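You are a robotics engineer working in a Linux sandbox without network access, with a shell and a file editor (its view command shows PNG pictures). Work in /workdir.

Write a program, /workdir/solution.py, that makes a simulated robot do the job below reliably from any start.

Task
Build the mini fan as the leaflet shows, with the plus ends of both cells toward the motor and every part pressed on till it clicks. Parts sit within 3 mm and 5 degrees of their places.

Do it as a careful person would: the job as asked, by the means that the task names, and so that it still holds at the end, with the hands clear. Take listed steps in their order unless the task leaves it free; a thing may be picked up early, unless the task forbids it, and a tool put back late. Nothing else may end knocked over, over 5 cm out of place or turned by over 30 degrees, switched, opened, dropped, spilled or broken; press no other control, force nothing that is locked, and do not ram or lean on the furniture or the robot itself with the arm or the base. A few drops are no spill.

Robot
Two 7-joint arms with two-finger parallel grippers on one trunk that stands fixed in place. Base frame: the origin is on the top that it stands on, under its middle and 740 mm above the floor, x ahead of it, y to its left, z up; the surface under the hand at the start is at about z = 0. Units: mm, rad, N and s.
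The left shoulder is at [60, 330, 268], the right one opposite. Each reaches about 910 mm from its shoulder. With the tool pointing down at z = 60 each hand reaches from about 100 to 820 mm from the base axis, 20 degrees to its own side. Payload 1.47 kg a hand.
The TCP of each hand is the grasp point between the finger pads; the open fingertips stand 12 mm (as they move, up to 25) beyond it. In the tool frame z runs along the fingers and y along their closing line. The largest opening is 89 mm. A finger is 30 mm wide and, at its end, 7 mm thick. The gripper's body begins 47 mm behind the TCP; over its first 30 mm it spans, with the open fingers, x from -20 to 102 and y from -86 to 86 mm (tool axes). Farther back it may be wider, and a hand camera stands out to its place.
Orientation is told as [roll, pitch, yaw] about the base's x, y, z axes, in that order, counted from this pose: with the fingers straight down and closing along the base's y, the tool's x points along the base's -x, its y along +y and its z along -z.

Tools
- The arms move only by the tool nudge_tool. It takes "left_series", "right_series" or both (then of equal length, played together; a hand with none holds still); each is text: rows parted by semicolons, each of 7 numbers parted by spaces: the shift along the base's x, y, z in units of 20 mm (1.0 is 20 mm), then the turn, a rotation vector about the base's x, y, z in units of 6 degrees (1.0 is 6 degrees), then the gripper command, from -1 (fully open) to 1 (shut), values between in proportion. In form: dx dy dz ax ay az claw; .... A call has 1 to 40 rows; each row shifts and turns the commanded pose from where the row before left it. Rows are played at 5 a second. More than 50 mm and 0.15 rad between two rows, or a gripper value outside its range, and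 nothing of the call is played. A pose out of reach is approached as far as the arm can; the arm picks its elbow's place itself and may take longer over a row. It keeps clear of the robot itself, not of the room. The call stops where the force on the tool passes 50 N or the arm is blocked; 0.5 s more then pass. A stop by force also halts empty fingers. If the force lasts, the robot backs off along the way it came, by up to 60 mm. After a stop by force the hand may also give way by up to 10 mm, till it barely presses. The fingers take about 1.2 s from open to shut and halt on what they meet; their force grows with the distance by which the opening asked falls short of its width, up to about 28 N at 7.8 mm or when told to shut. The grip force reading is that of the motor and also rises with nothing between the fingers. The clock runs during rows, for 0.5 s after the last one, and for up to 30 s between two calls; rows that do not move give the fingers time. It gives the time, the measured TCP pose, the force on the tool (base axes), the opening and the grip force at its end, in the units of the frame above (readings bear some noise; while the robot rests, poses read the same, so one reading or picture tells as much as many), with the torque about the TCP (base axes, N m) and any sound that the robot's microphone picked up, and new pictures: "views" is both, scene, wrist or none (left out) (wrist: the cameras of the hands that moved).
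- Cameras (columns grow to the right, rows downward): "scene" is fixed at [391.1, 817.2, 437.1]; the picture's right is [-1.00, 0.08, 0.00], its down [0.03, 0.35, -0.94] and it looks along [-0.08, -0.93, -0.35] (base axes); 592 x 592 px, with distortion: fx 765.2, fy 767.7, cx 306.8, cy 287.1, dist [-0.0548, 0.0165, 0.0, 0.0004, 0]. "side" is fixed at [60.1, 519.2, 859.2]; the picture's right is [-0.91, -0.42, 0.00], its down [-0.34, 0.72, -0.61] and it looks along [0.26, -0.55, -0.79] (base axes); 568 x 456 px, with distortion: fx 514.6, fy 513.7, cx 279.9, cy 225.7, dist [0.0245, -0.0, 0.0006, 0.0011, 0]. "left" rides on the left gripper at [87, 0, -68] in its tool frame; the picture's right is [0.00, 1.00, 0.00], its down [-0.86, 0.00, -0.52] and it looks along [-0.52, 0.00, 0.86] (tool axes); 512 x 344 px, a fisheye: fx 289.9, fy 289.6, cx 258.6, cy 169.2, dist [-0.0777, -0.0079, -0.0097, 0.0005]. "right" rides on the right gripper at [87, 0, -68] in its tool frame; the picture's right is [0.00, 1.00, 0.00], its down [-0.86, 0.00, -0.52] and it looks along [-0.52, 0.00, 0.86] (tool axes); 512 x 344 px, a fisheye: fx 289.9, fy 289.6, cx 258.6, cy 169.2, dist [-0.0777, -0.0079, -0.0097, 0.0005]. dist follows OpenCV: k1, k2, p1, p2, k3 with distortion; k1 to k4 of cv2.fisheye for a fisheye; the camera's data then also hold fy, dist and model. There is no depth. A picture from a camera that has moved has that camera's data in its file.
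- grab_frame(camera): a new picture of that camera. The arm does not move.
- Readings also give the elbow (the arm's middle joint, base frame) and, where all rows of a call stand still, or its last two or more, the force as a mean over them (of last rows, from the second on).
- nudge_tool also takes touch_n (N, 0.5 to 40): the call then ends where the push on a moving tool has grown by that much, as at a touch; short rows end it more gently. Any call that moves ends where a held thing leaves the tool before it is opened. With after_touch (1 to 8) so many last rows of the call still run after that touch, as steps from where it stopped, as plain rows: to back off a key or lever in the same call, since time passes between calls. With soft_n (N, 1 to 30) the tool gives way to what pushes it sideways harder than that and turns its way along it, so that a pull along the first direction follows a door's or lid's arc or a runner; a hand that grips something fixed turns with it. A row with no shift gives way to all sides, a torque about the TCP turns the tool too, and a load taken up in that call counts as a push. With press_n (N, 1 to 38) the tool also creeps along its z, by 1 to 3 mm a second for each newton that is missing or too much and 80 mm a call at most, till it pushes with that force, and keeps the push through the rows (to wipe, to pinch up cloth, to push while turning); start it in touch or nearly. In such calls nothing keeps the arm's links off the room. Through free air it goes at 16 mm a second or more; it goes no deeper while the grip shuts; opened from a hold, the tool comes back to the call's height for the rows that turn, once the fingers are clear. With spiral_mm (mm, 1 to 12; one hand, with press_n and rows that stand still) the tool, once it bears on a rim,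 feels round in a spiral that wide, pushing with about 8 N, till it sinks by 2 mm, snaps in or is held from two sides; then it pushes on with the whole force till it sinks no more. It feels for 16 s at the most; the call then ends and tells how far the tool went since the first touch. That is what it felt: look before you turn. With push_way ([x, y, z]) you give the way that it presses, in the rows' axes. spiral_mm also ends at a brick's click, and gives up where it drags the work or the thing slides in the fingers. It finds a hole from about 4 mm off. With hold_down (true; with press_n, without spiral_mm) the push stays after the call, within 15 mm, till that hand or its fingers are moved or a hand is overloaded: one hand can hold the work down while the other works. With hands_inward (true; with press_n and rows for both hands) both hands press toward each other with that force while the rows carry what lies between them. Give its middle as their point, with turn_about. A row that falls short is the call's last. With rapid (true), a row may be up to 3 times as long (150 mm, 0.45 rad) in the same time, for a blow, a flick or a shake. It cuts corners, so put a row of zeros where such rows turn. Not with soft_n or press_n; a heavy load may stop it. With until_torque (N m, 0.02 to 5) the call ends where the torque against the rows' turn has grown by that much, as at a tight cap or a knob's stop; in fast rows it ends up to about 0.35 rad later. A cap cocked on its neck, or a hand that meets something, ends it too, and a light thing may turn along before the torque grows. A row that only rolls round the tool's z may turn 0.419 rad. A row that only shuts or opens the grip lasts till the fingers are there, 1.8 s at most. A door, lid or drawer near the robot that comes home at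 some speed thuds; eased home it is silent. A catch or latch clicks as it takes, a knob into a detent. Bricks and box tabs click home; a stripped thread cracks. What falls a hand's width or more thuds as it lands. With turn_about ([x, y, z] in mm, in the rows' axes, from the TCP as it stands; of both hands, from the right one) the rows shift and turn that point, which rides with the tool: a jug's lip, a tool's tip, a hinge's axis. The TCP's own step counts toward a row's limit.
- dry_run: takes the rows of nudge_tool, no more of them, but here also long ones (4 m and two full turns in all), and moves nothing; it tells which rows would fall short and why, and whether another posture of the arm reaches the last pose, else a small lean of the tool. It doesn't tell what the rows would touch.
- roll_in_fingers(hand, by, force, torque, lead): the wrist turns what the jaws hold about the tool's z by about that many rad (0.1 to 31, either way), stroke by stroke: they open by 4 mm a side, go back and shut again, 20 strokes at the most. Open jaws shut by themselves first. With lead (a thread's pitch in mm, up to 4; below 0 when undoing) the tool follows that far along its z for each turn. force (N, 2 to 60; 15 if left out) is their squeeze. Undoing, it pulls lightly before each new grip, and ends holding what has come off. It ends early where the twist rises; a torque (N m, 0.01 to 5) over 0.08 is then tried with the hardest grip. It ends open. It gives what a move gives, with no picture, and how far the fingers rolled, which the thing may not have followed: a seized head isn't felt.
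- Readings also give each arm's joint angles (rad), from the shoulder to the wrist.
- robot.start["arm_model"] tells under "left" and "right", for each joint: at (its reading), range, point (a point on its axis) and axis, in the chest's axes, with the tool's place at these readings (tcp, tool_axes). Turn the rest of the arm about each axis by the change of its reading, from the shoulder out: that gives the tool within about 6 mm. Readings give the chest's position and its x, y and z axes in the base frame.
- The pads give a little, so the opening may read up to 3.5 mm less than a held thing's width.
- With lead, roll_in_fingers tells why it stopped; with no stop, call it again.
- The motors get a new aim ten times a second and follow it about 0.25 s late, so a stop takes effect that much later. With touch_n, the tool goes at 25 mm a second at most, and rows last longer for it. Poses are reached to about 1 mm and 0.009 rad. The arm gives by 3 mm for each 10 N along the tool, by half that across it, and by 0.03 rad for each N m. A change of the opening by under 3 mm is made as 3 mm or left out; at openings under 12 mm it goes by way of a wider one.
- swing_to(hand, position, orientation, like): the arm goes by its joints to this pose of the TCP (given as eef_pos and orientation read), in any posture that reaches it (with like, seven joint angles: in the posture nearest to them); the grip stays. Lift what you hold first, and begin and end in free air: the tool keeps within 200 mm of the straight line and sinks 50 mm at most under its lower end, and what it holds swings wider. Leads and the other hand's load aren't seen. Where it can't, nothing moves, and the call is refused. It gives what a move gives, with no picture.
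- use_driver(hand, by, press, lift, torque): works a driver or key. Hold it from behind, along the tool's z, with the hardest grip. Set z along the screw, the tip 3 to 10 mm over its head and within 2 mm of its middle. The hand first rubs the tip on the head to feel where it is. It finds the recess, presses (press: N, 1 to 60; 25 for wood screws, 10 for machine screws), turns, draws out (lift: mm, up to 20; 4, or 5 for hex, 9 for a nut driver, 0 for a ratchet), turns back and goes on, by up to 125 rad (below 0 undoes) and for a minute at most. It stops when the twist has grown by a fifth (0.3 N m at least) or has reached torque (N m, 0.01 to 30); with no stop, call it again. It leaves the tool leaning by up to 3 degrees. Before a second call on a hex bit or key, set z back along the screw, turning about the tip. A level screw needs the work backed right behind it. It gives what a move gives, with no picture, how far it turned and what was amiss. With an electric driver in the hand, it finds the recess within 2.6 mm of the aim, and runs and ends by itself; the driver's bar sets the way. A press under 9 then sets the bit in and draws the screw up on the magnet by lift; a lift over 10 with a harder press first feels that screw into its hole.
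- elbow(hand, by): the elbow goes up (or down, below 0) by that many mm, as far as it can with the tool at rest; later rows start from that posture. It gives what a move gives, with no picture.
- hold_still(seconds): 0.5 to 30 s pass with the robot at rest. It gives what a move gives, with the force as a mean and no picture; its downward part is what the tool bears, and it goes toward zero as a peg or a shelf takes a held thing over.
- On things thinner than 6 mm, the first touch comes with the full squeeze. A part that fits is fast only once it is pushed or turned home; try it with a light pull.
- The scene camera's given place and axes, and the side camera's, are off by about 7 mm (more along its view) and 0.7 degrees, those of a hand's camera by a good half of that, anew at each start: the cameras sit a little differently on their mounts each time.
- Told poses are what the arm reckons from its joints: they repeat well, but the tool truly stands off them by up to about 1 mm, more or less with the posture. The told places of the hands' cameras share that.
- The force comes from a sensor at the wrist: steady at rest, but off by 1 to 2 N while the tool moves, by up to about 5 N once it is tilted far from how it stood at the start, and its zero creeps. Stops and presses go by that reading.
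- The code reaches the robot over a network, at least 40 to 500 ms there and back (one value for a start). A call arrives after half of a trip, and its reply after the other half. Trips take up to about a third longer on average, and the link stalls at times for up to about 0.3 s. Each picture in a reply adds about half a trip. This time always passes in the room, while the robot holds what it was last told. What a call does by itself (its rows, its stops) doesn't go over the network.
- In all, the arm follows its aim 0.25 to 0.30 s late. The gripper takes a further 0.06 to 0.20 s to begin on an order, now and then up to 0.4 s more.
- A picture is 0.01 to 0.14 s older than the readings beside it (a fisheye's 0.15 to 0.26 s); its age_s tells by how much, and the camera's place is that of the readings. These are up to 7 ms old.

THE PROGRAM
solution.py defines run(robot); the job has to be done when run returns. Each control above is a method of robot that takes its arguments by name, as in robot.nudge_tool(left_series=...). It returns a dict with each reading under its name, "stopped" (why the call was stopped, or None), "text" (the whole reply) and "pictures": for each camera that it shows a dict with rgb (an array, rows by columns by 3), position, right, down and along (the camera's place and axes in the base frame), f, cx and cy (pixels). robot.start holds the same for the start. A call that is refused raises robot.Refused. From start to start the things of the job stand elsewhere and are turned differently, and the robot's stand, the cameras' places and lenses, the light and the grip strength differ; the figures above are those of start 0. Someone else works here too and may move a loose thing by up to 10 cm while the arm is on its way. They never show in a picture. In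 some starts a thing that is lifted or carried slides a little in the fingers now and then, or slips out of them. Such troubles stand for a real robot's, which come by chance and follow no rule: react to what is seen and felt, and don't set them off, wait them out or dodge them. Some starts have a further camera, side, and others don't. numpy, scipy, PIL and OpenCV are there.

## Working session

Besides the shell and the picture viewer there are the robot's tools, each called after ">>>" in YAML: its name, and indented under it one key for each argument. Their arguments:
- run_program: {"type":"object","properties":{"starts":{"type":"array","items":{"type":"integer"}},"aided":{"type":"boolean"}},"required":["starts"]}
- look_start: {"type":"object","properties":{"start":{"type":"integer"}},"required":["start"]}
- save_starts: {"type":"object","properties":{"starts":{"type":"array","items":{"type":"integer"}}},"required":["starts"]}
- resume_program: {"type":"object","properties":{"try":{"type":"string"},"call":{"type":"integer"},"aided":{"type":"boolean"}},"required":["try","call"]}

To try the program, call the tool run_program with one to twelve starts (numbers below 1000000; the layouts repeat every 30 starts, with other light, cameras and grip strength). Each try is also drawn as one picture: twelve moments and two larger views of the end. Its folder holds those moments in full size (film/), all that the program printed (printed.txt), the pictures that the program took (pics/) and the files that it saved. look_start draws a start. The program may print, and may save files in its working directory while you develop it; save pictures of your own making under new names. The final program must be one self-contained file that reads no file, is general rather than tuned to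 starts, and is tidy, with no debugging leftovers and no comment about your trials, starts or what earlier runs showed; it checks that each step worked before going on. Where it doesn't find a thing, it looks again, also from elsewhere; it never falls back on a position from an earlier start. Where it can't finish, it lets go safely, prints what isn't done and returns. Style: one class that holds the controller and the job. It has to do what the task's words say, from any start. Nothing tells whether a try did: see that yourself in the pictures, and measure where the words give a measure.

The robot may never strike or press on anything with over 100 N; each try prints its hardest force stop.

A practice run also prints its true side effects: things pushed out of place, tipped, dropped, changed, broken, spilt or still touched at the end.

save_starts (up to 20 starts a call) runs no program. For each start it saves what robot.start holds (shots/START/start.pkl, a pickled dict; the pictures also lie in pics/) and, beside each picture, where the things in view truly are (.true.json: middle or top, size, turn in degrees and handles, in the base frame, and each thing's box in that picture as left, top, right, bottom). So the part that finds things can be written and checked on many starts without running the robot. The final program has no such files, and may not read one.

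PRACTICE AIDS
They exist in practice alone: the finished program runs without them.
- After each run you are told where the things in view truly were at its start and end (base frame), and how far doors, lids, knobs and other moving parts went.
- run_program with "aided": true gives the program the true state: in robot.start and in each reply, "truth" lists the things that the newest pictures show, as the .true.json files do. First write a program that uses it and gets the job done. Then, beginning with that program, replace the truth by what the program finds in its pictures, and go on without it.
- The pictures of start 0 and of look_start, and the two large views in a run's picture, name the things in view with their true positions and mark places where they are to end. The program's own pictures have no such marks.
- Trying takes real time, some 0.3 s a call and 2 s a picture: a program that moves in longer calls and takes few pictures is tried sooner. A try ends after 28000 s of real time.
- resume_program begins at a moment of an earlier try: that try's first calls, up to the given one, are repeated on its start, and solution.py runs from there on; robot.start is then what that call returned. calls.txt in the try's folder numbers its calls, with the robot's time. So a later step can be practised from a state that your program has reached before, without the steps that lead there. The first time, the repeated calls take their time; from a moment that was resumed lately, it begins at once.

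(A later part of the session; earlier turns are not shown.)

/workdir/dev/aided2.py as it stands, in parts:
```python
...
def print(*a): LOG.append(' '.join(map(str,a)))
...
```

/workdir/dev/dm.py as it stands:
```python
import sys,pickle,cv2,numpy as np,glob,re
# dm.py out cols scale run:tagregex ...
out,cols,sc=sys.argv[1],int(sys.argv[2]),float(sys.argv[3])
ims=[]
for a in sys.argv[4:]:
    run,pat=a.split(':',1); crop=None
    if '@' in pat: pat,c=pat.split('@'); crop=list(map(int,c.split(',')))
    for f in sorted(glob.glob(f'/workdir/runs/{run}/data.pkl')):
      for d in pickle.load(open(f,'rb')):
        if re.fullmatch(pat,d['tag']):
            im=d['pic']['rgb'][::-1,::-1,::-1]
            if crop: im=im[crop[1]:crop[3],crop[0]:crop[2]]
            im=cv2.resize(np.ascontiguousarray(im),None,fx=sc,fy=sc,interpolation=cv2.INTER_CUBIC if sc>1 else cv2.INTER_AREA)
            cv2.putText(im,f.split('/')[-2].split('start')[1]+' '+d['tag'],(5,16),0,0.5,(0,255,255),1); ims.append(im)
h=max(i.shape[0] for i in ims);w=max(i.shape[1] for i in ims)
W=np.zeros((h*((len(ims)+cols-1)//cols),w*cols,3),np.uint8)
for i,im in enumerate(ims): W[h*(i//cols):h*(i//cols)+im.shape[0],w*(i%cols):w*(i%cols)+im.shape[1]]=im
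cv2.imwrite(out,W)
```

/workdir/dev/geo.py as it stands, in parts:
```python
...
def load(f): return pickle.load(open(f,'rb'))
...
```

>>> run_program:
  starts: [1,2,4,5,6,7,15,25]
  aided: true

```text
start 1: the program ran to its end; ended at 293 s after 266 calls; force stops 0; side effects: none; picture: runs/014_start1/film.png
truly, at the start (base frame, mm): fan motor middle [280.0, -145.0, 42.0], turned -90.0 degrees; guard dish middle [285.0, -220.0, 31.0], turned -90.0 degrees; fan propeller middle [370.0, -140.0, 41.0], turned -90.0 degrees; guard cage middle [385.0, -220.0, 36.0], turned -90.0 degrees; blue cell middle [265.0, 230.0, 32.0], turned -90.0 degrees; blue cell middle [315.0, 230.0, 32.0], turned -90.0 degrees; battery cover middle [420.0, 230.0, 35.0], turned -90.0 degrees; fan stick middle [357.0, 45.0, 38.0], turned -90.0 degrees; mini fan board middle [350.0, 25.0, 21.0], turned -90.0 degrees; mini fan leaflet middle [629.0, -9.0, 133.0], turned -90.0 degrees
truly, at the end (base frame, mm): fan motor middle [352.0, -37.0, 45.0], turned -91.0 degrees; guard dish middle [352.0, -37.0, 47.0], turned -91.0 degrees; fan propeller middle [352.0, -37.0, 61.0], turned -90.0 degrees; guard cage middle [352.0, -37.0, 60.0], turned -90.0 degrees; blue cell middle [360.0, 107.0, 44.0], turned -90.0 degrees; blue cell middle [360.0, 51.0, 44.0], turned -90.0 degrees; battery cover middle [360.0, 79.0, 45.0], turned -90.0 degrees

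start 2: the program ran to its end; ended at 265 s after 257 calls; force stops 0; side effects: none; picture: runs/014_start2/film.png
truly, at the start (base frame, mm): fan motor middle [280.0, -145.0, 42.0], turned -90.0 degrees; guard dish middle [285.0, -220.0, 31.0], turned -90.0 degrees; fan propeller middle [370.0, -140.0, 41.0], turned -90.0 degrees; guard cage middle [385.0, -220.0, 36.0], turned -90.0 degrees; blue cell middle [265.0, 230.0, 32.0], turned -90.0 degrees; blue cell middle [315.0, 230.0, 32.0], turned -90.0 degrees; battery cover middle [420.0, 230.0, 35.0], turned -90.0 degrees; mini fan leaflet middle [623.0, 23.0, 133.0], turned -87.0 degrees; fan stick middle [357.0, 45.0, 38.0], turned -90.0 degrees; mini fan board middle [350.0, 25.0, 21.0], turned -90.0 degrees
truly, at the end (base frame, mm): fan motor middle [353.0, -37.0, 45.0], turned -90.0 degrees; guard dish middle [353.0, -37.0, 47.0], turned -90.0 degrees; fan propeller middle [353.0, -37.0, 61.0], turned -90.0 degrees; guard cage middle [353.0, -37.0, 60.0], turned -90.0 degrees; blue cell middle [361.0, 107.0, 44.0], turned -90.0 degrees; blue cell middle [361.0, 51.0, 45.0], turned -90.0 degrees; battery cover middle [361.0, 79.0, 45.0], turned -90.0 degrees

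start 4: the program ran to its end; ended at 319 s after 283 calls; force stops 0; side effects: none; picture: runs/014_start4/film.png
truly, at the start (base frame, mm): fan motor middle [230.0, -195.0, 42.0], turned -90.0 degrees; guard dish middle [235.0, -270.0, 31.0], turned -90.0 degrees; fan propeller middle [320.0, -190.0, 41.0], turned -90.0 degrees; guard cage middle [335.0, -270.0, 36.0], turned -90.0 degrees; blue cell middle [215.0, 180.0, 32.0], turned -90.0 degrees; blue cell middle [265.0, 180.0, 32.0], turned -90.0 degrees; battery cover middle [370.0, 180.0, 35.0], turned -90.0 degrees; mini fan leaflet middle [568.0, -94.0, 133.0], turned -87.0 degrees; fan stick middle [308.0, -5.0, 38.0], turned -90.0 degrees; mini fan board middle [300.0, -25.0, 21.0], turned -90.0 degrees
truly, at the end (base frame, mm): fan motor middle [240.0, -182.0, 42.0], turned -90.0 degrees; guard dish middle [302.0, -88.0, 47.0], turned -90.0 degrees; fan propeller middle [302.0, -87.0, 49.0], turned -90.0 degrees; guard cage middle [302.0, -88.0, 60.0], turned -90.0 degrees; blue cell middle [309.0, 56.0, 45.0], turned -90.0 degrees; blue cell middle [310.0, 0.0, 45.0], turned -89.0 degrees; battery cover middle [309.0, 28.0, 45.0], turned -90.0 degrees
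FAILED motor
FAILED propeller

start 5: the program ran to its end; ended at 271 s after 262 calls; force stops 0; side effects: none; picture: runs/014_start5/film.png
truly, at the start (base frame, mm): fan motor middle [280.0, -195.0, 42.0], turned -90.0 degrees; guard dish middle [285.0, -270.0, 31.0], turned -90.0 degrees; fan propeller middle [370.0, -190.0, 41.0], turned -90.0 degrees; guard cage middle [385.0, -270.0, 36.0], turned -90.0 degrees; blue cell middle [265.0, 180.0, 32.0], turned -90.0 degrees; blue cell middle [315.0, 180.0, 32.0], turned -90.0 degrees; battery cover middle [420.0, 180.0, 35.0], turned -90.0 degrees; fan stick middle [358.0, -5.0, 38.0], turned -90.0 degrees; mini fan board middle [350.0, -25.0, 21.0], turned -90.0 degrees; mini fan leaflet middle [626.0, -18.0, 133.0], turned -90.0 degrees
truly, at the end (base frame, mm): fan motor middle [352.0, -87.0, 45.0], turned -90.0 degrees; guard dish middle [352.0, -87.0, 47.0], turned -90.0 degrees; fan propeller middle [352.0, -87.0, 61.0], turned -90.0 degrees; guard cage middle [352.0, -87.0, 60.0], turned -90.0 degrees; blue cell middle [360.0, 57.0, 45.0], turned -90.0 degrees; blue cell middle [360.0, 1.0, 44.0], turned -90.0 degrees; battery cover middle [360.0, 29.0, 45.0], turned -90.0 degrees

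start 6: the program ran to its end; ended at 385 s after 297 calls; force stops 0; side effects: none; picture: runs/014_start6/film.png
truly, at the start (base frame, mm): fan motor middle [280.0, -145.0, 42.0], turned -90.0 degrees; guard dish middle [285.0, -220.0, 31.0], turned -90.0 degrees; fan propeller middle [370.0, -140.0, 41.0], turned -90.0 degrees; guard cage middle [385.0, -220.0, 36.0], turned -90.0 degrees; blue cell middle [265.0, 230.0, 32.0], turned -90.0 degrees; blue cell middle [315.0, 230.0, 32.0], turned -90.0 degrees; battery cover middle [420.0, 230.0, 35.0], turned -90.0 degrees; fan stick middle [357.0, 45.0, 38.0], turned -90.0 degrees; mini fan board middle [350.0, 25.0, 21.0], turned -90.0 degrees; mini fan leaflet middle [615.0, 11.0, 133.0], turned -92.0 degrees
truly, at the end (base frame, mm): fan motor middle [352.0, -38.0, 45.0], turned -90.0 degrees; guard dish middle [287.0, -154.0, 31.0], turned -89.0 degrees; fan propeller middle [352.0, -38.0, 61.0], turned -89.0 degrees; guard cage middle [350.0, -41.0, 57.0], turned -90.0 degrees; blue cell middle [359.0, 106.0, 45.0], turned -90.0 degrees; blue cell middle [359.0, 50.0, 44.0], turned -90.0 degrees; battery cover middle [359.0, 78.0, 45.0], turned -90.0 degrees
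FAILED dish
FAILED cage

start 7: the program ran to its end; ended at 322 s after 242 calls; force stops 0; side effects: none; picture: runs/014_start7/film.png
truly, at the start (base frame, mm): fan motor middle [280.0, -145.0, 42.0], turned -90.0 degrees; guard dish middle [285.0, -220.0, 31.0], turned -90.0 degrees; fan propeller middle [370.0, -140.0, 41.0], turned -90.0 degrees; guard cage middle [385.0, -220.0, 36.0], turned -90.0 degrees; blue cell middle [265.0, 230.0, 32.0], turned -90.0 degrees; blue cell middle [315.0, 230.0, 32.0], turned -90.0 degrees; battery cover middle [420.0, 230.0, 35.0], turned -90.0 degrees; fan stick middle [357.0, 45.0, 38.0], turned -90.0 degrees; mini fan board middle [350.0, 25.0, 21.0], turned -90.0 degrees; mini fan leaflet middle [630.0, 54.0, 133.0], turned -88.0 degrees
truly, at the end (base frame, mm): fan motor middle [352.0, -38.0, 45.0], turned -90.0 degrees; guard dish middle [352.0, -38.0, 47.0], turned -90.0 degrees; fan propeller middle [352.0, -38.0, 61.0], turned -90.0 degrees; guard cage middle [352.0, -38.0, 60.0], turned -90.0 degrees; blue cell middle [360.0, 106.0, 45.0], turned -90.0 degrees; blue cell middle [360.0, 50.0, 44.0], turned -90.0 degrees; battery cover middle [436.0, 230.0, 35.0], turned -90.0 degrees
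FAILED cover

start 15: the program ran to its end; ended at 401 s after 292 calls; force stops 0; side effects: none; picture: runs/014_start15/film.png
truly, at the start (base frame, mm): fan motor middle [230.0, -95.0, 42.0], turned -90.0 degrees; guard dish middle [235.0, -170.0, 31.0], turned -90.0 degrees; fan propeller middle [320.0, -90.0, 41.0], turned -90.0 degrees; guard cage middle [335.0, -170.0, 36.0], turned -90.0 degrees; blue cell middle [215.0, 280.0, 32.0], turned -90.0 degrees; blue cell middle [265.0, 280.0, 32.0], turned -90.0 degrees; battery cover middle [370.0, 280.0, 35.0], turned -90.0 degrees; mini fan leaflet middle [566.0, 85.0, 133.0], turned -89.0 degrees; fan stick middle [307.0, 95.0, 38.0], turned -90.0 degrees; mini fan board middle [300.0, 75.0, 21.0], turned -90.0 degrees
truly, at the end (base frame, mm): fan motor middle [302.0, 13.0, 45.0], turned -90.0 degrees; guard dish middle [302.0, 13.0, 47.0], turned -90.0 degrees; fan propeller middle [302.0, 13.0, 61.0], turned -90.0 degrees; guard cage middle [302.0, 13.0, 60.0], turned -90.0 degrees; blue cell middle [215.0, 280.0, 32.0], turned -90.0 degrees; blue cell middle [309.0, 101.0, 45.0], turned -90.0 degrees; battery cover middle [309.0, 129.0, 45.0], turned -90.0 degrees
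FAILED cell

start 25: the program ran to its end; ended at 378 s after 292 calls; force stops 0; side effects: none; picture: runs/014_start25/film.png
truly, at the start (base frame, mm): fan motor middle [280.0, -245.0, 42.0], turned -90.0 degrees; guard dish middle [285.0, -320.0, 31.0], turned -90.0 degrees; fan propeller middle [370.0, -240.0, 41.0], turned -90.0 degrees; guard cage middle [385.0, -320.0, 36.0], turned -90.0 degrees; blue cell middle [265.0, 130.0, 32.0], turned -90.0 degrees; blue cell middle [315.0, 130.0, 32.0], turned -90.0 degrees; battery cover middle [420.0, 130.0, 35.0], turned -90.0 degrees; fan stick middle [358.0, -55.0, 38.0], turned -90.0 degrees; mini fan board middle [350.0, -75.0, 21.0], turned -90.0 degrees; mini fan leaflet middle [617.0, -112.0, 133.0], turned -88.0 degrees
truly, at the end (base frame, mm): fan motor middle [352.0, -137.0, 45.0], turned -90.0 degrees; guard dish middle [352.0, -137.0, 47.0], turned -90.0 degrees; fan propeller middle [352.0, -137.0, 61.0], turned -90.0 degrees; guard cage middle [352.0, -137.0, 60.0], turned -90.0 degrees; blue cell middle [360.0, 7.0, 44.0], turned -90.0 degrees; blue cell middle [360.0, -49.0, 44.0], turned -90.0 degrees; battery cover middle [360.0, -21.0, 45.0], turned -90.0 degrees
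```

```bash
cd /workdir; for r in runs/014_*; do echo $r; grep -E 'LOST|MOVED|FAILED|STOP|NO snap|_lost|pop|thud|board z' $r/log.txt | cut -c1-330; done
```

```text
runs/014_start1
board z right 25.18 [-1.8 -1.4  4.7]
   MOVED [ 285. -220.] {'name': 'guard dish', 'centre': [250.0, -141.0, 31.0], 'size': [58.0, 58.0, 12.0], 'yaw': -90.0, 'tilt': 0, 'foot_top_z': [25.0, 37.0]}
       292.7 STOP ['stopped in row 14 (right hand): the arm was blocked (forearm on something outside); the commanded pose is now the measured one']
runs/014_start15
board z right 24.58 [-0.7 -0.7  4.9]
    4cell NO snap 16.9:0 14.8:-0 12.9:-0 10.2:0 9.2:0 7.0:0 5.5:2(0.4,-0.1|-0,-0|-0.01) 5.5:3(0.5,-0.1|-1,-0|-0.03) 5.1:4(0.4,-0.1|1,0|-0.03) 4.3:5(0.1,0.0|0,-0|-0.02) 3.9:8(0.1,0.0|-0,-0|0.00) 3.8:10(0.2,0.0|-2,-1|0.00) 3.7:12(0.2,0.0|-0,-1|0.03) 3.6:12(0.2,-0.1|0,0|0.07) 3.5:17(0.2,-0.1|-1,-2|0.09) [ 0.2 -0.1]
       282.0 STOP ['right hand out of reach, approached as far as the arm can: row 4 (row 4: the arm would meet the other arm; short by 2.0 mm and 0.122 rad)']
       284.2 STOP ['right hand out of reach, approached as far as the arm can: row 1 (row 1: the arm would meet the other arm; short by 4.0 mm and 0.122 rad)']
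       285.3 STOP ['right hand out of reach, approached as far as the arm can: row 1 (row 1: the arm would meet the other arm; short by 9.0 mm and 0.0 rad)']
       286.4 STOP ['right hand out of reach, approached as far as the arm can: row 1 (row 1: the arm would meet the other arm; short by 21.0 mm and 0.0 rad)']
       287.5 STOP ['right hand out of reach, approached as far as the arm can: row 1 (row 1: the arm would meet the other arm; short by 21.0 mm and 0.0 rad)']
       291.6 STOP ['right hand out of reach, approached as far as the arm can: row 2 (row 2: the arm would meet the other arm; short by 12.0 mm and 0.0 rad)']
   LOST 5cell 291.6 [224.7 280.3 130. ]
       293.3 STOP ['right hand out of reach, approached as far as the arm can: row 1 (row 1: the arm would meet the other arm; short by 20.0 mm and 0.0 rad)']
   5cell_lost 293.3 tcp [224.7, 280.3, 130.8] true [215.0, 280.0, 32.0] rel [-9.7, -0.3, -98.8] -90.0 3 w 71.6 g 0.1
       300.8 STOP ['right hand out of reach, approached as far as the arm can: row 11 (row 11: the arm would meet the other arm; short by 2.0 mm and 0.14 rad)']
FAILED cell
       302.6 STOP ['right hand out of reach, approached as far as the arm can: row 2 (row 2: the arm would meet the other arm; short by 20.0 mm and 0.0 rad)']
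board z left 25.48 [-2.3  1.1  6.5]
runs/014_start2
board z right 25.78 [-0.5 -0.5  4.8]
       265.2 STOP ['stopped in row 14 (right hand): the arm was blocked (forearm on something outside); the commanded pose is now the measured one']
runs/014_start25
board z right 25.48 [-1.2 -0.2  3.2]
    1dish NO snap 14.9:0 12.7:0 10.5:0 8.3:0 6.3:0 4.3:0 2.4:0 1.1:2(0.0,0.3|0,-0|0.02) 1.0:5(0.2,0.1|-0,0|0.02) 1.0:7(0.2,0.1|0,-0|-0.03) 0.9:10(0.3,0.2|-1,-1|-0.04) 0.8:14(0.2,0.2|-0,-1|0.00) 0.6:15(0.2,0.2|-1,-0|0.02) -0.9:16(0.2,0.3|0,-1|-0.02) -1.5:16(0.3,0.3|0,1|0.01) -4.0:15(0.3,0.4|0,0|0.00) -5.7:15(0.1,0.4|0,-0|0.04) [0
       153.7 STOP ['stopped in row 1 (right hand): the held thing left the tool; the commanded pose is now the measured one']
    4cell NO snap 16.5:0 14.4:0 12.1:0 10.0:0 8.9:0 6.5:0 5.4:3(0.4,0.1|0,-1|-0.02) 5.3:5(0.4,0.1|0,-0|-0.08) 5.2:9(0.5,0.1|-0,-2|-0.08) 5.1:14(0.5,0.2|-2,-1|-0.18) [0.5 0.2]
runs/014_start4
board z right 25.18 [-1.8 -0.7  5.6]
       56.1 STOP ['stopped in row 4 (right hand): the held thing left the tool; the commanded pose is now the measured one']
   LOST 0motor 56.1 [ 265.6 -140.9  102.5]
   0motor_lost 57.4 tcp [266.0, -140.7, 169.8] true [239.0, -182.0, 42.0] rel [-27.0, -41.3, -127.8] -90.0 0 w 66.5 g 0.1
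FAILED motor
board z left 25.28 [-1.6  1.   6.1]
    2propeller NO snap 9.7:0 8.4:-0 6.1:0 3.8:0 1.8:-0 -0.3:0 -1.8:-0 -3.8:1 -3.9:4(0.0,-0.4|-1,1|0.00) -3.9:6(0.0,-0.4|-1,0|-0.02) -4.0:8(0.0,-0.4|-2,0|0.05) -4.1:12(0.0,-0.4|-2,1|0.08) [ 0.  -0.4]
    2propeller press NO snap 12.7:0 10.4:-0 8.3:-0 6.3:0 3.9:-0 2.9:0 0.3:-0 -1.7:-0 -4.0:0 [-0.3 -0.5]
FAILED propeller
runs/014_start5
board z right 25.08 [-2.2 -0.8  5.2]
runs/014_start6
board z right 24.98 [-1.4 -0.6  4.9]
    0motor NO snap 15.9:0 13.8:-0 13.8:5(0.1,0.3|-2,-3|0.03) 10.0:0 9.7:-0 8.6:-0 7.6:-1 6.6:-0 5.3:-0 4.3:-1 4.1:2(-0.1,0.5|-1,-1|0.06) 4.1:4(-0.1,0.4|-1,-0|0.10) 4.0:7(0.0,0.4|-2,-1|0.06) 4.0:9(0.0,0.4|-1,-1|0.05) 3.9:11(-0.1,0.4|-0,-1|0.06) 3.8:16(0.0,0.4|-3,-1|0.04) [0.  0.4]
   MOVED LATE [ 285. -220.] {'name': 'guard dish', 'centre': [287.0, -154.0, 31.0], 'size': [58.0, 58.0, 12.0], 'yaw': -89.0, 'tilt': 0, 'foot_top_z': [25.0, 37.0]}
       126.3 STOP ['stopped in row 3 (right hand): the held thing left the tool; the commanded pose is now the measured one']
   LOST 1dish 126.3 [ 285.  -220.4   75.5]
   1dish_lost 128.0 tcp [284.6, -221.0, 169.6] true [287.0, -154.0, 31.0] rel [2.4, 67.0, -138.6] -89.0 0 w 82.4 g 0.0
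FAILED dish
    3cage NO snap 7.4:0 5.5:0 3.4:0 2.4:-0 -0.6:0 -2.6:0 -3.4:4(0.1,0.1|-0,-1|-0.03) -3.4:5(0.1,0.2|0,-1|-0.03) -3.4:7(0.2,0.1|-1,-0|-0.02) -3.4:9(0.1,0.1|-0,-0|-0.05) -3.4:14(0.2,0.2|-2,-2|-0.07) -3.4:15(0.0,0.2|0,-1|-0.06) -3.7:19(0.2,0.2|-2,-2|-0.05) -4.3:19(0.0,0.2|-0,-1|-0.06) [0.  0.2]
    3cage press NO snap 12.0:0 10.7:1 8.5:0 6.3:0 3.9:0 1.8:0 -0.2:0 -1.1:0 -3.1:1 -3.2:5(-0.1,-0.1|-2,-0|0.03) -3.3:7(-0.1,0.0|-1,-2|0.03) -3.3:11(-0.2,-0.1|-1,-0|-0.02) -3.3:13(-0.3,-0.1|-1,-1|-0.02) -3.4:18(-0.3,-0.1|-1,-2|-0.09) -3.4:19(-0.4,-0.2|-1,-0|-0.05) -3.4:21(-0.4,-0.2|-1,-1|-0.06) -3.5:26(-0.4,-0.1|-1,-2|-0.10) -3.5
FAILED cage
       385.0 STOP ['stopped in row 14 (right hand): the arm was blocked (forearm on something outside); the commanded pose is now the measured one']
runs/014_start7
board z right 25.28 [-1.7 -1.2  4.8]
       303.5 STOP ['stopped in row 3 (right hand): the held thing left the tool; the commanded pose is now the measured one']
   LOST 6cover 303.5 [419.3 230.1  93.2]
   6cover_lost 305.3 tcp [419.5, 229.8, 170.3] true [436.0, 230.0, 35.0] rel [16.5, 0.2, -135.3] -90.0 0 w 64.4 g 0.1
FAILED cover
       321.3 STOP ['stopped in row 18 (right hand): the arm was blocked (forearm on something outside); the commanded pose is now the measured one']
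```

View /workdir/runs/014_start2/film.png

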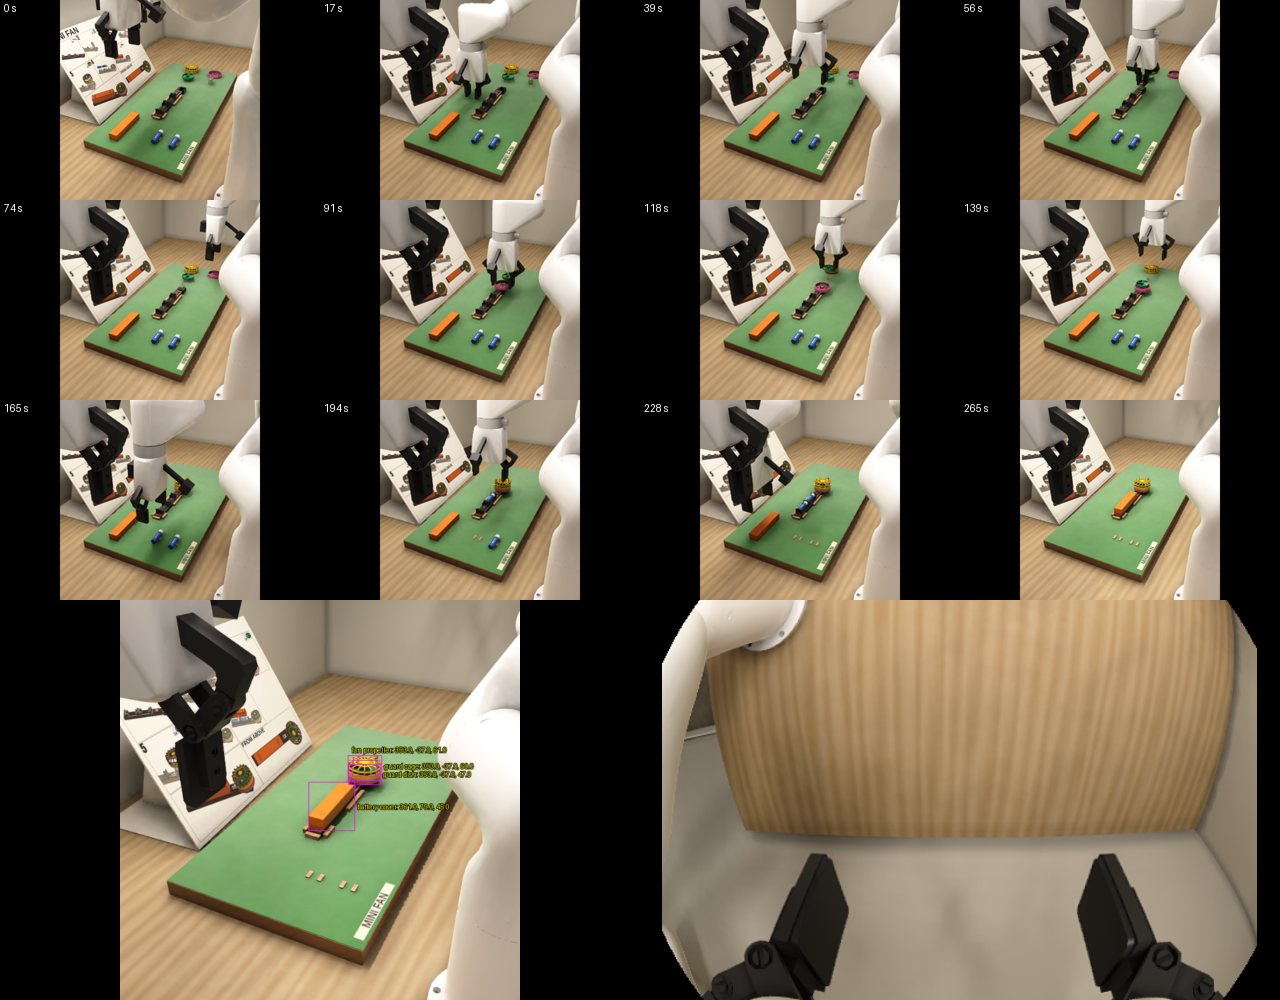

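```bash
cd /workdir; python3 - <<'EOF'
import pickle,numpy as np
for r in ('014_start2','014_start4'):
  D=pickle.load(open(f'runs/{r}/data.pkl','rb'))
  for d in D:
    if any(k in d['tag'] for k in ('over_','look0','down','_in')):
      h=d['hand']; s=d['state']; print(d['tag'],h[0],s[h+'_eef_pos'],np.round(s[h+'_joint angles'],1).tolist(),np.round(s[h+'_elbow']).tolist())
EOF
```

```text
over_r r [269.6, -58.0, 300.1] [0.0, -0.6, 0.7, 2.3, 0.4, 1.4, -2.6] [-81.0, -299.0, 528.0]
0motor_look0 r [295.7, -145.9, 120.0] [-1.5, 0.8, 2.1, 2.7, -0.8, 1.0, -1.9] [126.0, -512.0, 494.0]
0motor_down r [280.5, -144.8, 66.8] [-1.7, 0.4, 2.3, 2.9, -0.5, 0.6, -0.5] [91.0, -421.0, 550.0]
0motor_in r [352.2, -36.8, 69.9] [-1.4, -0.2, 2.2, 2.4, 0.2, 0.6, -1.0] [86.0, -244.0, 552.0]
1dish_look0 r [299.6, -219.5, 120.0] [-1.8, 0.9, 2.2, 2.8, -0.8, 1.1, -2.1] [53.0, -549.0, 470.0]
1dish_down r [285.2, -220.1, 49.0] [-2.0, 0.5, 2.3, 3.0, -0.7, 0.6, -0.7] [49.0, -440.0, 545.0]
1dish_in r [351.7, -36.4, 65.1] [-1.6, -0.1, 2.4, 2.4, 0.2, 0.6, -0.9] [97.0, -249.0, 552.0]
2propeller_look0 r [385.3, -138.8, 120.5] [-1.7, 0.2, 2.2, 2.5, -0.2, 0.8, -2.4] [97.0, -369.0, 561.0]
2propeller_down r [369.6, -139.6, 60.1] [-1.9, 0.0, 2.4, 2.6, -0.0, 0.5, -1.0] [102.0, -311.0, 562.0]
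2propeller_in r [352.2, -36.6, 80.3] [-1.6, -0.1, 2.4, 2.4, 0.1, 0.6, -0.9] [99.0, -267.0, 556.0]
3cage_look0 r [399.3, -219.6, 120.7] [-1.9, 0.4, 2.2, 2.6, -0.4, 0.8, -2.5] [80.0, -416.0, 552.0]
3cage_down r [385.2, -219.4, 48.9] [-2.0, 0.1, 2.3, 2.7, -0.1, 0.5, -1.2] [102.0, -331.0, 563.0]
3cage_in r [351.8, -36.5, 73.3] [-1.8, -0.1, 2.6, 2.4, 0.1, 0.6, -0.9] [103.0, -263.0, 555.0]
4cell_look0 r [328.9, 229.9, 120.0] [-1.7, -0.7, 2.7, 1.5, 0.3, 1.1, -2.2] [104.0, -114.0, 468.0]
4cell_down r [315.2, 230.5, 53.8] [-1.5, -0.8, 2.4, 1.6, 0.6, 1.0, -0.8] [66.0, -83.0, 435.0]
4cell_in r [359.3, 50.3, 66.2] [-1.4, -0.5, 2.2, 2.2, 0.5, 0.8, -1.0] [68.0, -166.0, 516.0]
5cell_look0 r [279.8, 229.5, 121.3] [-1.5, -0.6, 2.6, 1.6, 0.4, 1.0, -2.2] [74.0, -122.0, 481.0]
5cell_down r [264.9, 230.0, 53.0] [-1.3, -0.8, 2.4, 1.6, 0.6, 1.0, -0.7] [36.0, -92.0, 445.0]
5cell_in r [359.6, 106.5, 66.3] [-1.4, -0.6, 2.3, 2.0, 0.6, 0.9, -1.0] [63.0, -130.0, 488.0]
6cover_look0 r [434.7, 230.2, 120.7] [-1.8, -0.9, 2.6, 1.1, 0.4, 1.2, -2.4] [157.0, -90.0, 415.0]
6cover_look1 r [420.3, 230.3, 99.8] [-1.7, -1.0, 2.4, 1.2, 0.7, 1.2, -0.9] [129.0, -74.0, 404.0]
6cover_down r [420.5, 230.5, 56.3] [-1.7, -1.0, 2.4, 1.2, 0.7, 1.2, -0.9] [128.0, -66.0, 388.0]
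6cover_grip r [420.1, 230.5, 56.1] [-1.7, -1.0, 2.4, 1.2, 0.7, 1.1, -0.9] [128.0, -66.0, 388.0]
6cover_over r [360.1, 80.2, 92.0] [-1.3, -0.5, 2.2, 2.0, 0.6, 0.9, -1.0] [55.0, -153.0, 507.0]
6cover_in r [360.8, 79.2, 66.6] [-1.3, -0.6, 2.2, 2.1, 0.6, 0.8, -1.1] [60.0, -142.0, 499.0]
6cover_done r [359.6, 53.8, 135.1] [-1.2, -0.4, 2.0, 2.1, 0.4, 0.9, -1.0] [57.0, -196.0, 534.0]
over_r r [270.2, -60.4, 300.4] [0.0, -0.6, 0.7, 2.3, 0.4, 1.4, -2.6] [-83.0, -301.0, 528.0]
0motor_look0 r [246.5, -195.8, 120.5] [-1.6, 1.1, 2.2, 2.9, -0.9, 1.3, -1.8] [83.0, -585.0, 419.0]
0motor_down r [230.0, -194.9, 66.8] [-2.1, 0.7, 2.6, 3.1, -0.5, 0.7, -0.5] [10.0, -478.0, 521.0]
0motor_look0 r [253.3, -181.9, 118.9] [-1.7, 0.9, 2.3, 2.9, -0.8, 1.1, -1.9] [70.0, -551.0, 467.0]
over_l l [270.4, 60.0, 300.1] [0.0, -0.6, 0.7, 2.3, 0.4, 1.4, -2.6] [-82.0, 301.0, 528.0]
1dish_look0 l [249.7, -270.5, 119.8] [-1.3, -0.8, 2.4, 1.4, 0.6, 1.2, -2.2] [40.0, 90.0, 443.0]
1dish_down l [234.3, -270.5, 48.4] [-1.2, -1.0, 2.2, 1.5, 0.9, 1.1, -0.7] [2.0, 69.0, 398.0]
1dish_in l [302.2, -87.2, 63.7] [-1.0, -0.7, 2.0, 2.1, 0.8, 0.9, -1.1] [-9.0, 134.0, 481.0]
2propeller_look0 l [335.5, -189.9, 120.1] [-1.4, -0.7, 2.3, 1.6, 0.5, 1.1, -2.4] [64.0, 116.0, 475.0]
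2propeller_down l [320.2, -190.5, 60.1] [-1.2, -0.9, 2.1, 1.7, 0.9, 1.1, -1.0] [23.0, 84.0, 431.0]
2propeller_in l [302.1, -87.5, 76.7] [-1.0, -0.7, 1.9, 2.1, 0.8, 0.9, -1.1] [-8.0, 142.0, 489.0]
3cage_look0 l [350.4, -270.2, 120.2] [-1.6, -0.9, 2.4, 1.2, 0.6, 1.3, -2.3] [104.0, 74.0, 413.0]
3cage_down l [334.6, -269.8, 48.9] [-1.5, -1.1, 2.2, 1.3, 0.9, 1.2, -0.8] [70.0, 53.0, 376.0]
3cage_in l [301.9, -86.7, 73.1] [-1.0, -0.6, 2.0, 2.1, 0.8, 0.9, -1.1] [0.0, 145.0, 493.0]
4cell_look0 l [279.6, 179.4, 120.5] [0.1, -0.6, 0.5, 2.9, 0.4, 0.9, -2.9] [-83.0, 317.0, 529.0]
4cell_down l [265.0, 179.7, 54.0] [-0.2, -0.6, 1.0, 2.9, 0.8, 0.7, -1.5] [-69.0, 260.0, 527.0]
4cell_in l [310.4, -0.2, 67.0] [-0.9, -0.4, 1.8, 2.4, 0.6, 0.7, -1.1] [16.0, 194.0, 529.0]
5cell_look0 l [230.0, 178.5, 121.1] [0.3, -0.9, 0.5, 3.0, 0.5, 1.0, -2.8] [-130.0, 359.0, 495.0]
5cell_down l [214.7, 179.4, 53.8] [0.4, -0.6, 0.5, 3.1, 0.5, 0.7, -1.1] [-72.0, 358.0, 533.0]
5cell_in l [309.3, 57.0, 67.3] [0.1, -0.0, 0.7, 2.6, 0.0, 0.6, -0.8] [86.0, 292.0, 562.0]
6cover_look0 l [385.2, 179.4, 120.7] [0.2, -0.2, 0.3, 2.6, 0.1, 0.8, -2.8] [47.0, 319.0, 565.0]
6cover_look1 l [370.6, 179.9, 100.6] [0.0, -0.2, 0.4, 2.7, 0.2, 0.7, -1.2] [43.0, 309.0, 564.0]
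6cover_down l [370.3, 180.2, 56.4] [0.0, -0.1, 0.4, 2.7, 0.1, 0.5, -1.2] [86.0, 307.0, 564.0]
6cover_grip l [370.4, 180.1, 56.6] [0.0, -0.1, 0.4, 2.7, 0.1, 0.5, -1.2] [86.0, 307.0, 564.0]
6cover_over l [310.7, 29.5, 93.0] [0.1, -0.0, 0.7, 2.5, 0.1, 0.7, -0.7] [82.0, 291.0, 562.0]
6cover_in l [309.4, 28.6, 66.7] [0.1, 0.1, 0.7, 2.5, -0.1, 0.6, -0.6] [109.0, 288.0, 559.0]
6cover_done l [310.0, 52.8, 135.9] [0.2, -0.2, 0.7, 2.5, 0.2, 0.8, -0.9] [25.0, 302.0, 562.0]
```

```bash
cd /workdir; cat > dev/kin.py <<'EOF'
import pickle,numpy as np
from scipy.spatial.transform import Rotation as Rot
from scipy.optimize import least_squares
M=pickle.load(open('/workdir/shots/0/start.pkl','rb'))['arm_model']
def fk(h,q):
    m=M[h]; R=np.eye(3); t=np.zeros(3); pts=[]
    for i in range(7):
        p=R@np.array(m['point'][i])+t; a=R@np.array(m['axis'][i]); pts.append(p)
        r=Rot.from_rotvec(a/np.linalg.norm(a)*(q[i]-m['at'][i])).as_matrix()
        R=r@R; t=r@(t-p)+p
    return R@np.array(m['tcp'])+t+[0,0,268], R@np.array(m['tool_axes']).T, np.array(pts)+[0,0,268]
def ik(h,p,yaw,like,w=0.02):
    Rt=Rot.from_euler('z',yaw).as_matrix()@np.diag([-1.,1,-1]); rg=np.array(M[h]['range'])
    def f(q):
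        x,R,_=fk(h,q); return np.r_[(x-p)/20,Rot.from_matrix(R@Rt.T).as_rotvec()*20,w*(q-like)]
    r=least_squares(f,np.clip(like,rg[:,0]+.01,rg[:,1]-.01),bounds=(rg[:,0],rg[:,1]))
    return r.x,np.linalg.norm(r.fun[:3])*20
if __name__=='__main__':
    for r in (150,163,185,200,250,300,400,500,600,680):
        for z in (53,120,330):
            q,e=ik('right',np.array([60+r,-330,z]),-np.pi/2,np.array([0,0,0,2,0,1,-1.57])); print(r,z,q.round(2),round(e,1),fk('right',q)[2][3].round())
    rng=np.random.default_rng(0)
    for i in range(14):
        q,e=ik('left',np.array([215,280,53]),np.pi/2,rng.uniform([-2,-1.5,-2,2.5,-2,0,-2],[2,1.5,2,3,2,2,2]),0.005); print(q.round(2),round(e,1),fk('left',q)[2][3].round(),fk('left',q)[2][4].round())
EOF
python3 dev/kin.py
```

```text
150 53 [-0.81 -2.02  1.43  3.16  1.41  2.04 -2.41] 12.2 [ -85. -100.  146.]
150 120 [-0.48 -1.51  0.6   3.16  0.6   1.5  -2.06] 0.0 [-183. -169.  329.]
150 330 [ 0.   -1.16 -0.    2.53 -0.    1.77 -1.57] 0.0 [-187. -330.  434.]
163 53 [-0.81 -2.02  1.47  3.16  1.45  2.03 -2.4 ] 3.9 [ -86. -102.  144.]
163 120 [-0.22 -1.28  0.29  3.16  0.3   1.26 -1.8 ] 0.0 [-196. -257.  401.]
163 330 [ 0.   -1.11 -0.    2.52 -0.    1.73 -1.57] 0.0 [-179. -330.  446.]
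185 53 [-0.59 -1.04  1.    3.16  1.01  1.03 -2.18] 0.0 [-113. -160.  441.]
185 120 [ 0.   -1.06 -0.    3.11 -0.    1.09 -1.57] 0.0 [-171. -330.  456.]
185 330 [ 0.   -1.03 -0.    2.5  -0.    1.67 -1.57] 0.0 [-164. -330.  464.]
200 53 [-0.31 -0.71  0.52  3.16  0.53  0.7  -1.89] 0.0 [ -82. -257.  520.]
200 120 [ 0.   -0.95 -0.    3.08 -0.    1.02 -1.57] 0.0 [-148. -330.  481.]
200 330 [ 0.   -0.97 -0.    2.48 -0.    1.64 -1.57] 0.0 [-153. -330.  476.]
250 53 [ 0.   -0.39 -0.    3.01 -0.    0.52 -1.57] 0.0 [  -3. -330.  559.]
250 120 [ 0.   -0.65 -0.    2.94 -0.    0.85 -1.57] 0.0 [ -75. -330.  533.]
250 330 [ 0.   -0.79 -0.    2.4  -0.    1.53 -1.57] 0.0 [-111. -330.  512.]
300 53 [ 0.   -0.2  -0.    2.85 -0.    0.49 -1.57] 0.0 [  55. -330.  566.]
300 120 [ 0.   -0.42 -0.    2.78 -0.    0.78 -1.57] 0.0 [ -11. -330.  557.]
300 330 [ 0.   -0.61 -0.    2.29 -0.    1.46 -1.57] 0.0 [ -65. -330.  538.]
400 53 [-0.    0.1   0.    2.5  -0.    0.54 -1.57] 0.0 [ 142. -330.  554.]
400 120 [ 0.   -0.07  0.    2.45  0.    0.75 -1.57] 0.0 [  93. -330.  564.]
400 330 [ 0.   -0.27 -0.    2.03  0.    1.38 -1.57] 0.0 [  33. -330.  564.]
500 53 [-0.    0.36  0.    2.12 -0.    0.66 -1.57] 0.0 [ 213. -330.  523.]
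500 120 [-0.    0.23  0.    2.08 -0.    0.83 -1.57] 0.0 [ 179. -330.  541.]
500 330 [ 0.    0.07  0.    1.66  0.    1.41 -1.57] 0.0 [ 133. -330.  557.]
600 53 [-0.    0.64  0.    1.66 -0.    0.84 -1.57] 0.0 [ 278. -330.  471.]
600 120 [-0.    0.54  0.    1.62 -0.    0.98 -1.57] 0.0 [ 256. -330.  492.]
600 330 [-0.    0.47  0.    1.11  0.    1.55 -1.57] 0.0 [ 240. -330.  505.]
680 53 [-0.    0.94  0.    1.14 -0.    1.06 -1.57] 0.0 [ 327. -330.  399.]
680 120 [-0.    0.86  0.    1.08 -0.    1.2  -1.57] 0.0 [ 317. -330.  419.]
680 330 [ 0.    0.92 -0.    0.4   0.    1.79 -1.57] 20.9 [ 325. -330.  404.]
[ 1.07 -0.2  -0.65  2.81  2.9  -0.5   2.22] 0.0 [ 80. 359. 564.] [275. 234. 300.]
[ 1.24 -0.47  0.51  3.16 -3.05 -0.43 -3.05] 125.6 [  6. 408. 550.] [ 42. 197. 272.]
[ 3.05  0.16  3.05  2.87 -2.94 -0.45  1.22] 39.6 [ 63. 335. 566.] [277. 368. 289.]
[-1.66 -2.02  1.06  3.03  1.08  2.24  3.05] 109.7 [131.  61. 163.] [206. 342. 359.]
[-0.72 -0.26  0.85  2.82 -2.75 -0.53  1.34] 0.0 [ 54. 273. 560.] [289. 298. 300.]
[-2.02  2.06  1.66  3.16 -1.47  2.06 -0.42] 3.8 [ -6. 588. 135.] [189. 348. 302.]
[ 1.12 -2.02 -1.47  3.16 -1.45  2.03 -0.43] 4.0 [ -8. 592. 144.] [189. 347. 302.]
[ 1.12 -2.02 -1.47  3.16 -1.45  2.03 -0.43] 4.0 [ -8. 592. 144.] [189. 347. 302.]
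[ 1.12 -2.02 -1.47  3.16 -1.45  2.03 -0.43] 4.0 [ -8. 592. 144.] [189. 347. 302.]
[-0.5  -2.02  1.47  3.16  1.45  2.03 -2.09] 4.0 [-149.  157.  144.] [154. 241. 302.]
[ 1.12 -2.02 -1.47  3.16 -1.45  2.03 -0.43] 4.0 [ -8. 592. 144.] [189. 347. 302.]
[ 1.12 -2.02 -1.47  3.16 -1.45  2.03 -0.43] 4.0 [ -8. 592. 144.] [189. 347. 302.]
[-2.02  2.06  1.66  3.16 -1.47  2.06 -0.42] 3.8 [ -6. 588. 135.] [189. 348. 302.]
[-0.5  -2.02  1.47  3.16  1.45  2.03 -2.09] 4.0 [-149.  157.  144.] [154. 241. 302.]
```

```bash
cd /workdir; python3 - <<'EOF'
import pickle,numpy as np,glob
for f in sorted(glob.glob('runs/01[34]_*/data.pkl')):
  D=pickle.load(open(f,'rb')); R={}
  for d in D:
    if '_' not in d['tag'] or d['tag'].startswith('over'): continue
    k,ph=d['tag'].split('_'); h=d['hand']; p=np.array(d['state'][h+'_eef_pos'])
    tr=[t for t in d['truth'] or [] if k[1:] in t['name']]
    if tr:
      t=min(tr,key=lambda t:np.linalg.norm(t['centre']-p)); R[k,ph]=(np.array(t['centre'])-p,t['yaw'],t['tilt'],d['state'][h+'_opening'],d['state'][h+'_grasp_force'])
  out=[]
  for (k,ph),v in R.items():
    if ph=='over' and (k,'grip') in R:
      g=R[k,'grip']; e=v[0]-g[0]
      if np.abs(e).max()>1.3 or abs(v[1]-g[1])>1 or abs(v[2]-g[2])>1: out.append(f'{k} {e.round(1)} yaw {v[1]} tilt {v[2]} w {v[3]}')
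  print(f.split('/')[1],'g',R['0motor','grip'][4],out)
  print('    ',[l.split()[1] for l in open(f.replace('data.pkl','log.txt')) if l.startswith('   g ')] if '014' in f else '')
EOF
grep -h -A6 'NO snap' runs/014_start6/log.txt | cut -c1-400 | head -8;  grep -h 'cell press' runs/014_start*/log.txt | cut -c1-400; grep -h -B3 -A8 '1dish NO' runs/014_start25/log.txt | cut -c1-300
```

```text
013_start3 g 28.2 []
     
013_start8 g 27.1 ['2propeller [  23.3 -108.7  -37.4] yaw -64.0 tilt 30 w 0.0', '3cage [-0.5 -0.1  1.5] yaw -94.0 tilt 0 w 58.8', '5cell [ -0.6 -54.8 -19.9] yaw -89.0 tilt 9 w 0.0']
     
014_start1 g 28.1 ['4cell [0.  0.5 1. ] yaw -90.0 tilt 6 w 14.0']
     ['28.0', '27.0', '27.1', '27.6', '27.9', '27.7', '27.6']
014_start15 g 28.0 []
     ['28.4', '27.6', '27.6', '27.4', '27.8', '19.9', '28.3']
014_start2 g 27.6 []
     ['27.9', '27.3', '27.1', '28.3', '27.8', '27.7', '27.8']
014_start25 g 28.2 []
     ['27.5', '26.7', '27.5', '27.5', '28.2', '28.1', '27.7']
014_start4 g 27.7 []
     ['28.5', '27.3', '27.4', '27.3', '27.5', '27.6', '28.2']
014_start5 g 27.7 []
     ['27.3', '27.3', '27.6', '27.6', '28.0', '28.2', '27.9']
014_start6 g 28.0 ['0motor [ 0.2  0.4 -3. ] yaw -90.0 tilt 0 w 14.8']
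     ['27.8', '22.6', '27.2', '27.6', '27.3', '28.3', '28.1']
014_start7 g 27.8 []
     ['27.5', '27.3', '27.5', '26.6', '27.9', '28.1', '10.5']
    0motor NO snap 15.9:0 13.8:-0 13.8:5(0.1,0.3|-2,-3|0.03) 10.0:0 9.7:-0 8.6:-0 7.6:-1 6.6:-0 5.3:-0 4.3:-1 4.1:2(-0.1,0.5|-1,-1|0.06) 4.1:4(-0.1,0.4|-1,-0|0.10) 4.0:7(0.0,0.4|-2,-1|0.06) 4.0:9(0.0,0.4|-1,-1|0.05) 3.9:11(-0.1,0.4|-0,-1|0.06) 3.8:16(0.0,0.4|-3,-1|0.04) [0.  0.4]
   0motor_in 85.3 tcp [351.9, -36.3, 73.9] true [352.0, -36.0, 47.0] rel [0.1, 0.3, -26.9] -90.0 0 w 14.8 g 28.0
   0motor_free 88.6 tcp [352.4, -36.5, 104.1] true [352.0, -36.0, 47.0] rel [-0.4, 0.5, -57.1] -90.0 0 w 28.8 g 0.0
       104.0 heard: snap
    0motor press snap 12.1:0 10.1:-0 8.2:-0 6.3:0 3.8:-0 2.7:-1 1.7:3(0.4,0.2|-1,0|0.03) 1.5:5(0.5,0.2|-1,0|-0.03) 1.4:7(0.5,0.5|-1,-1|-0.05) 1.2:12(0.5,0.4|-2,-1|-0.05) 1.3:14(0.1,0.3|-2,0|0.01) 0.4:14(-0.2,0.0|-0,-1|-0.07) [-0.2  0. ]
   0motor_done 106.8 tcp [360.2, 54.4, 135.3] true [352.0, -36.0, 45.0] rel [-8.2, -90.4, -90.3] -90.0 0 w 88.4 g 0.2
1dish right 250.44959572736389
--
    4cell press snap 11.8:0 9.4:0 7.5:0 5.0:-0 3.9:-0 3.3:3(0.2,0.0|-1,-1|-0.03) 3.2:4(0.4,0.0|0,-1|0.01) 3.1:6(0.4,0.0|-0,-1|-0.02) 1.2:5(0.7,-0.1|0,0|0.04) -0.0:5(0.0,-0.1|0,-0|0.02) [ 0.  -0.1]
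    4cell press snap 11.9:0 9.7:0 7.8:0 5.5:1 5.1:1 5.3:3(0.3,-0.1|-0,-0|-0.04) 4.5:4(-0.2,-0.1|0,-1|-0.05) 4.3:5(-0.5,-0.1|0,-0|-0.03) 3.2:5(-0.2,-0.1|0,0|-0.01) 1.7:5(-0.7,-0.1|-0,0|-0.05) 0.2:5(-0.2,0.0|0,0|-0.01) [-0.2  0. ]
   1dish_grip 105.0 tcp [285.5, -319.7, 48.8] true [285.0, -320.0, 31.0] rel [-0.5, -0.3, -17.8] -90.0 0 w 58.1 g 27.0
   g 26.7 58.1
   1dish_over 109.8 tcp [352.6, -136.2, 94.3] true [352.0, -137.0, 77.0] rel [-0.6, -0.8, -17.3] -90.0 0 w 58.1 g 27.1
    1dish NO snap 14.9:0 12.7:0 10.5:0 8.3:0 6.3:0 4.3:0 2.4:0 1.1:2(0.0,0.3|0,-0|0.02) 1.0:5(0.2,0.1|-0,0|0.02) 1.0:7(0.2,0.1|0,-0|-0.03) 0.9:10(0.3,0.2|-1,-1|-0.04) 0.8:14(0.2,0.2|-0,-1|0.00) 0.6:15(0.2,0.2|-1,-0|0.02) -0.9:16(0.2,0.3|0,-1|-0.02) -1.5:16(0.3,0.3|0,1|0.01) -4.0:15(0.3,0.4|0,0|0.00)
   1dish_in 131.8 tcp [352.0, -136.3, 59.4] true [352.0, -136.0, 48.0] rel [0.0, 0.3, -11.4] -90.0 0 w 58.1 g 26.0
   1dish_free 135.1 tcp [352.1, -136.4, 89.5] true [352.0, -136.0, 48.0] rel [-0.1, 0.4, -41.5] -90.0 0 w 72.9 g 0.0
       152.5 heard: snap
    1dish press snap 11.9:0 9.7:-0 7.8:0 5.3:-0 4.2:-0 2.4:-0 1.9:3(0.5,0.4|-1,-1|-0.01) 1.5:4(0.4,0.2|-0,-0|0.04) 1.4:6(0.4,0.2|-1,-1|0.02) 1.1:10(0.6,0.3|-1,-1|0.02) 1.0:12(0.7,0.3|-1,-2|0.00) 0.9:14(0.6,0.6|-1,-1|0.03) -0.7:14(0.1,0.3|0,-1|0.01) [0.1 0.3]
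       153.7 STOP ['stopped in row 1 (right hand): the held thing left the tool; the commanded pose is now the measured one']
   1dish_done 155.4 tcp [359.8, -45.6, 135.2] true [352.0, -137.0, 47.0] rel [-7.8, -91.4, -88.2] -90.0 0 w 88.3 g 0.0
2propeller right 322.80024783137947
   2propeller_look0 160.3 tcp [385.5, -239.6, 120.8] true [370.0, -240.0, 41.0] rel [-15.5, -0.4, -79.8] -90.0 0 w 88.3 g 0.1
```

```bash
cd /workdir; python3 dev/dm.py m1.png 4 0.78 '01[34]_*:over_.'; python3 dev/dm.py m2.png 8 1.0 '014_*:(0motor_look0|0motor_look1|0motor_down|0motor_over|2propeller_look1|2propeller_over|4cell_look0|4cell_over)@156,60,356,260'; python3 -c "
import cv2; print(cv2.imread('/workdir/m1.png').shape,cv2.imread('/workdir/m2.png').shape)"
```

```text
(1072, 1596, 3) (1800, 1600, 3)
```

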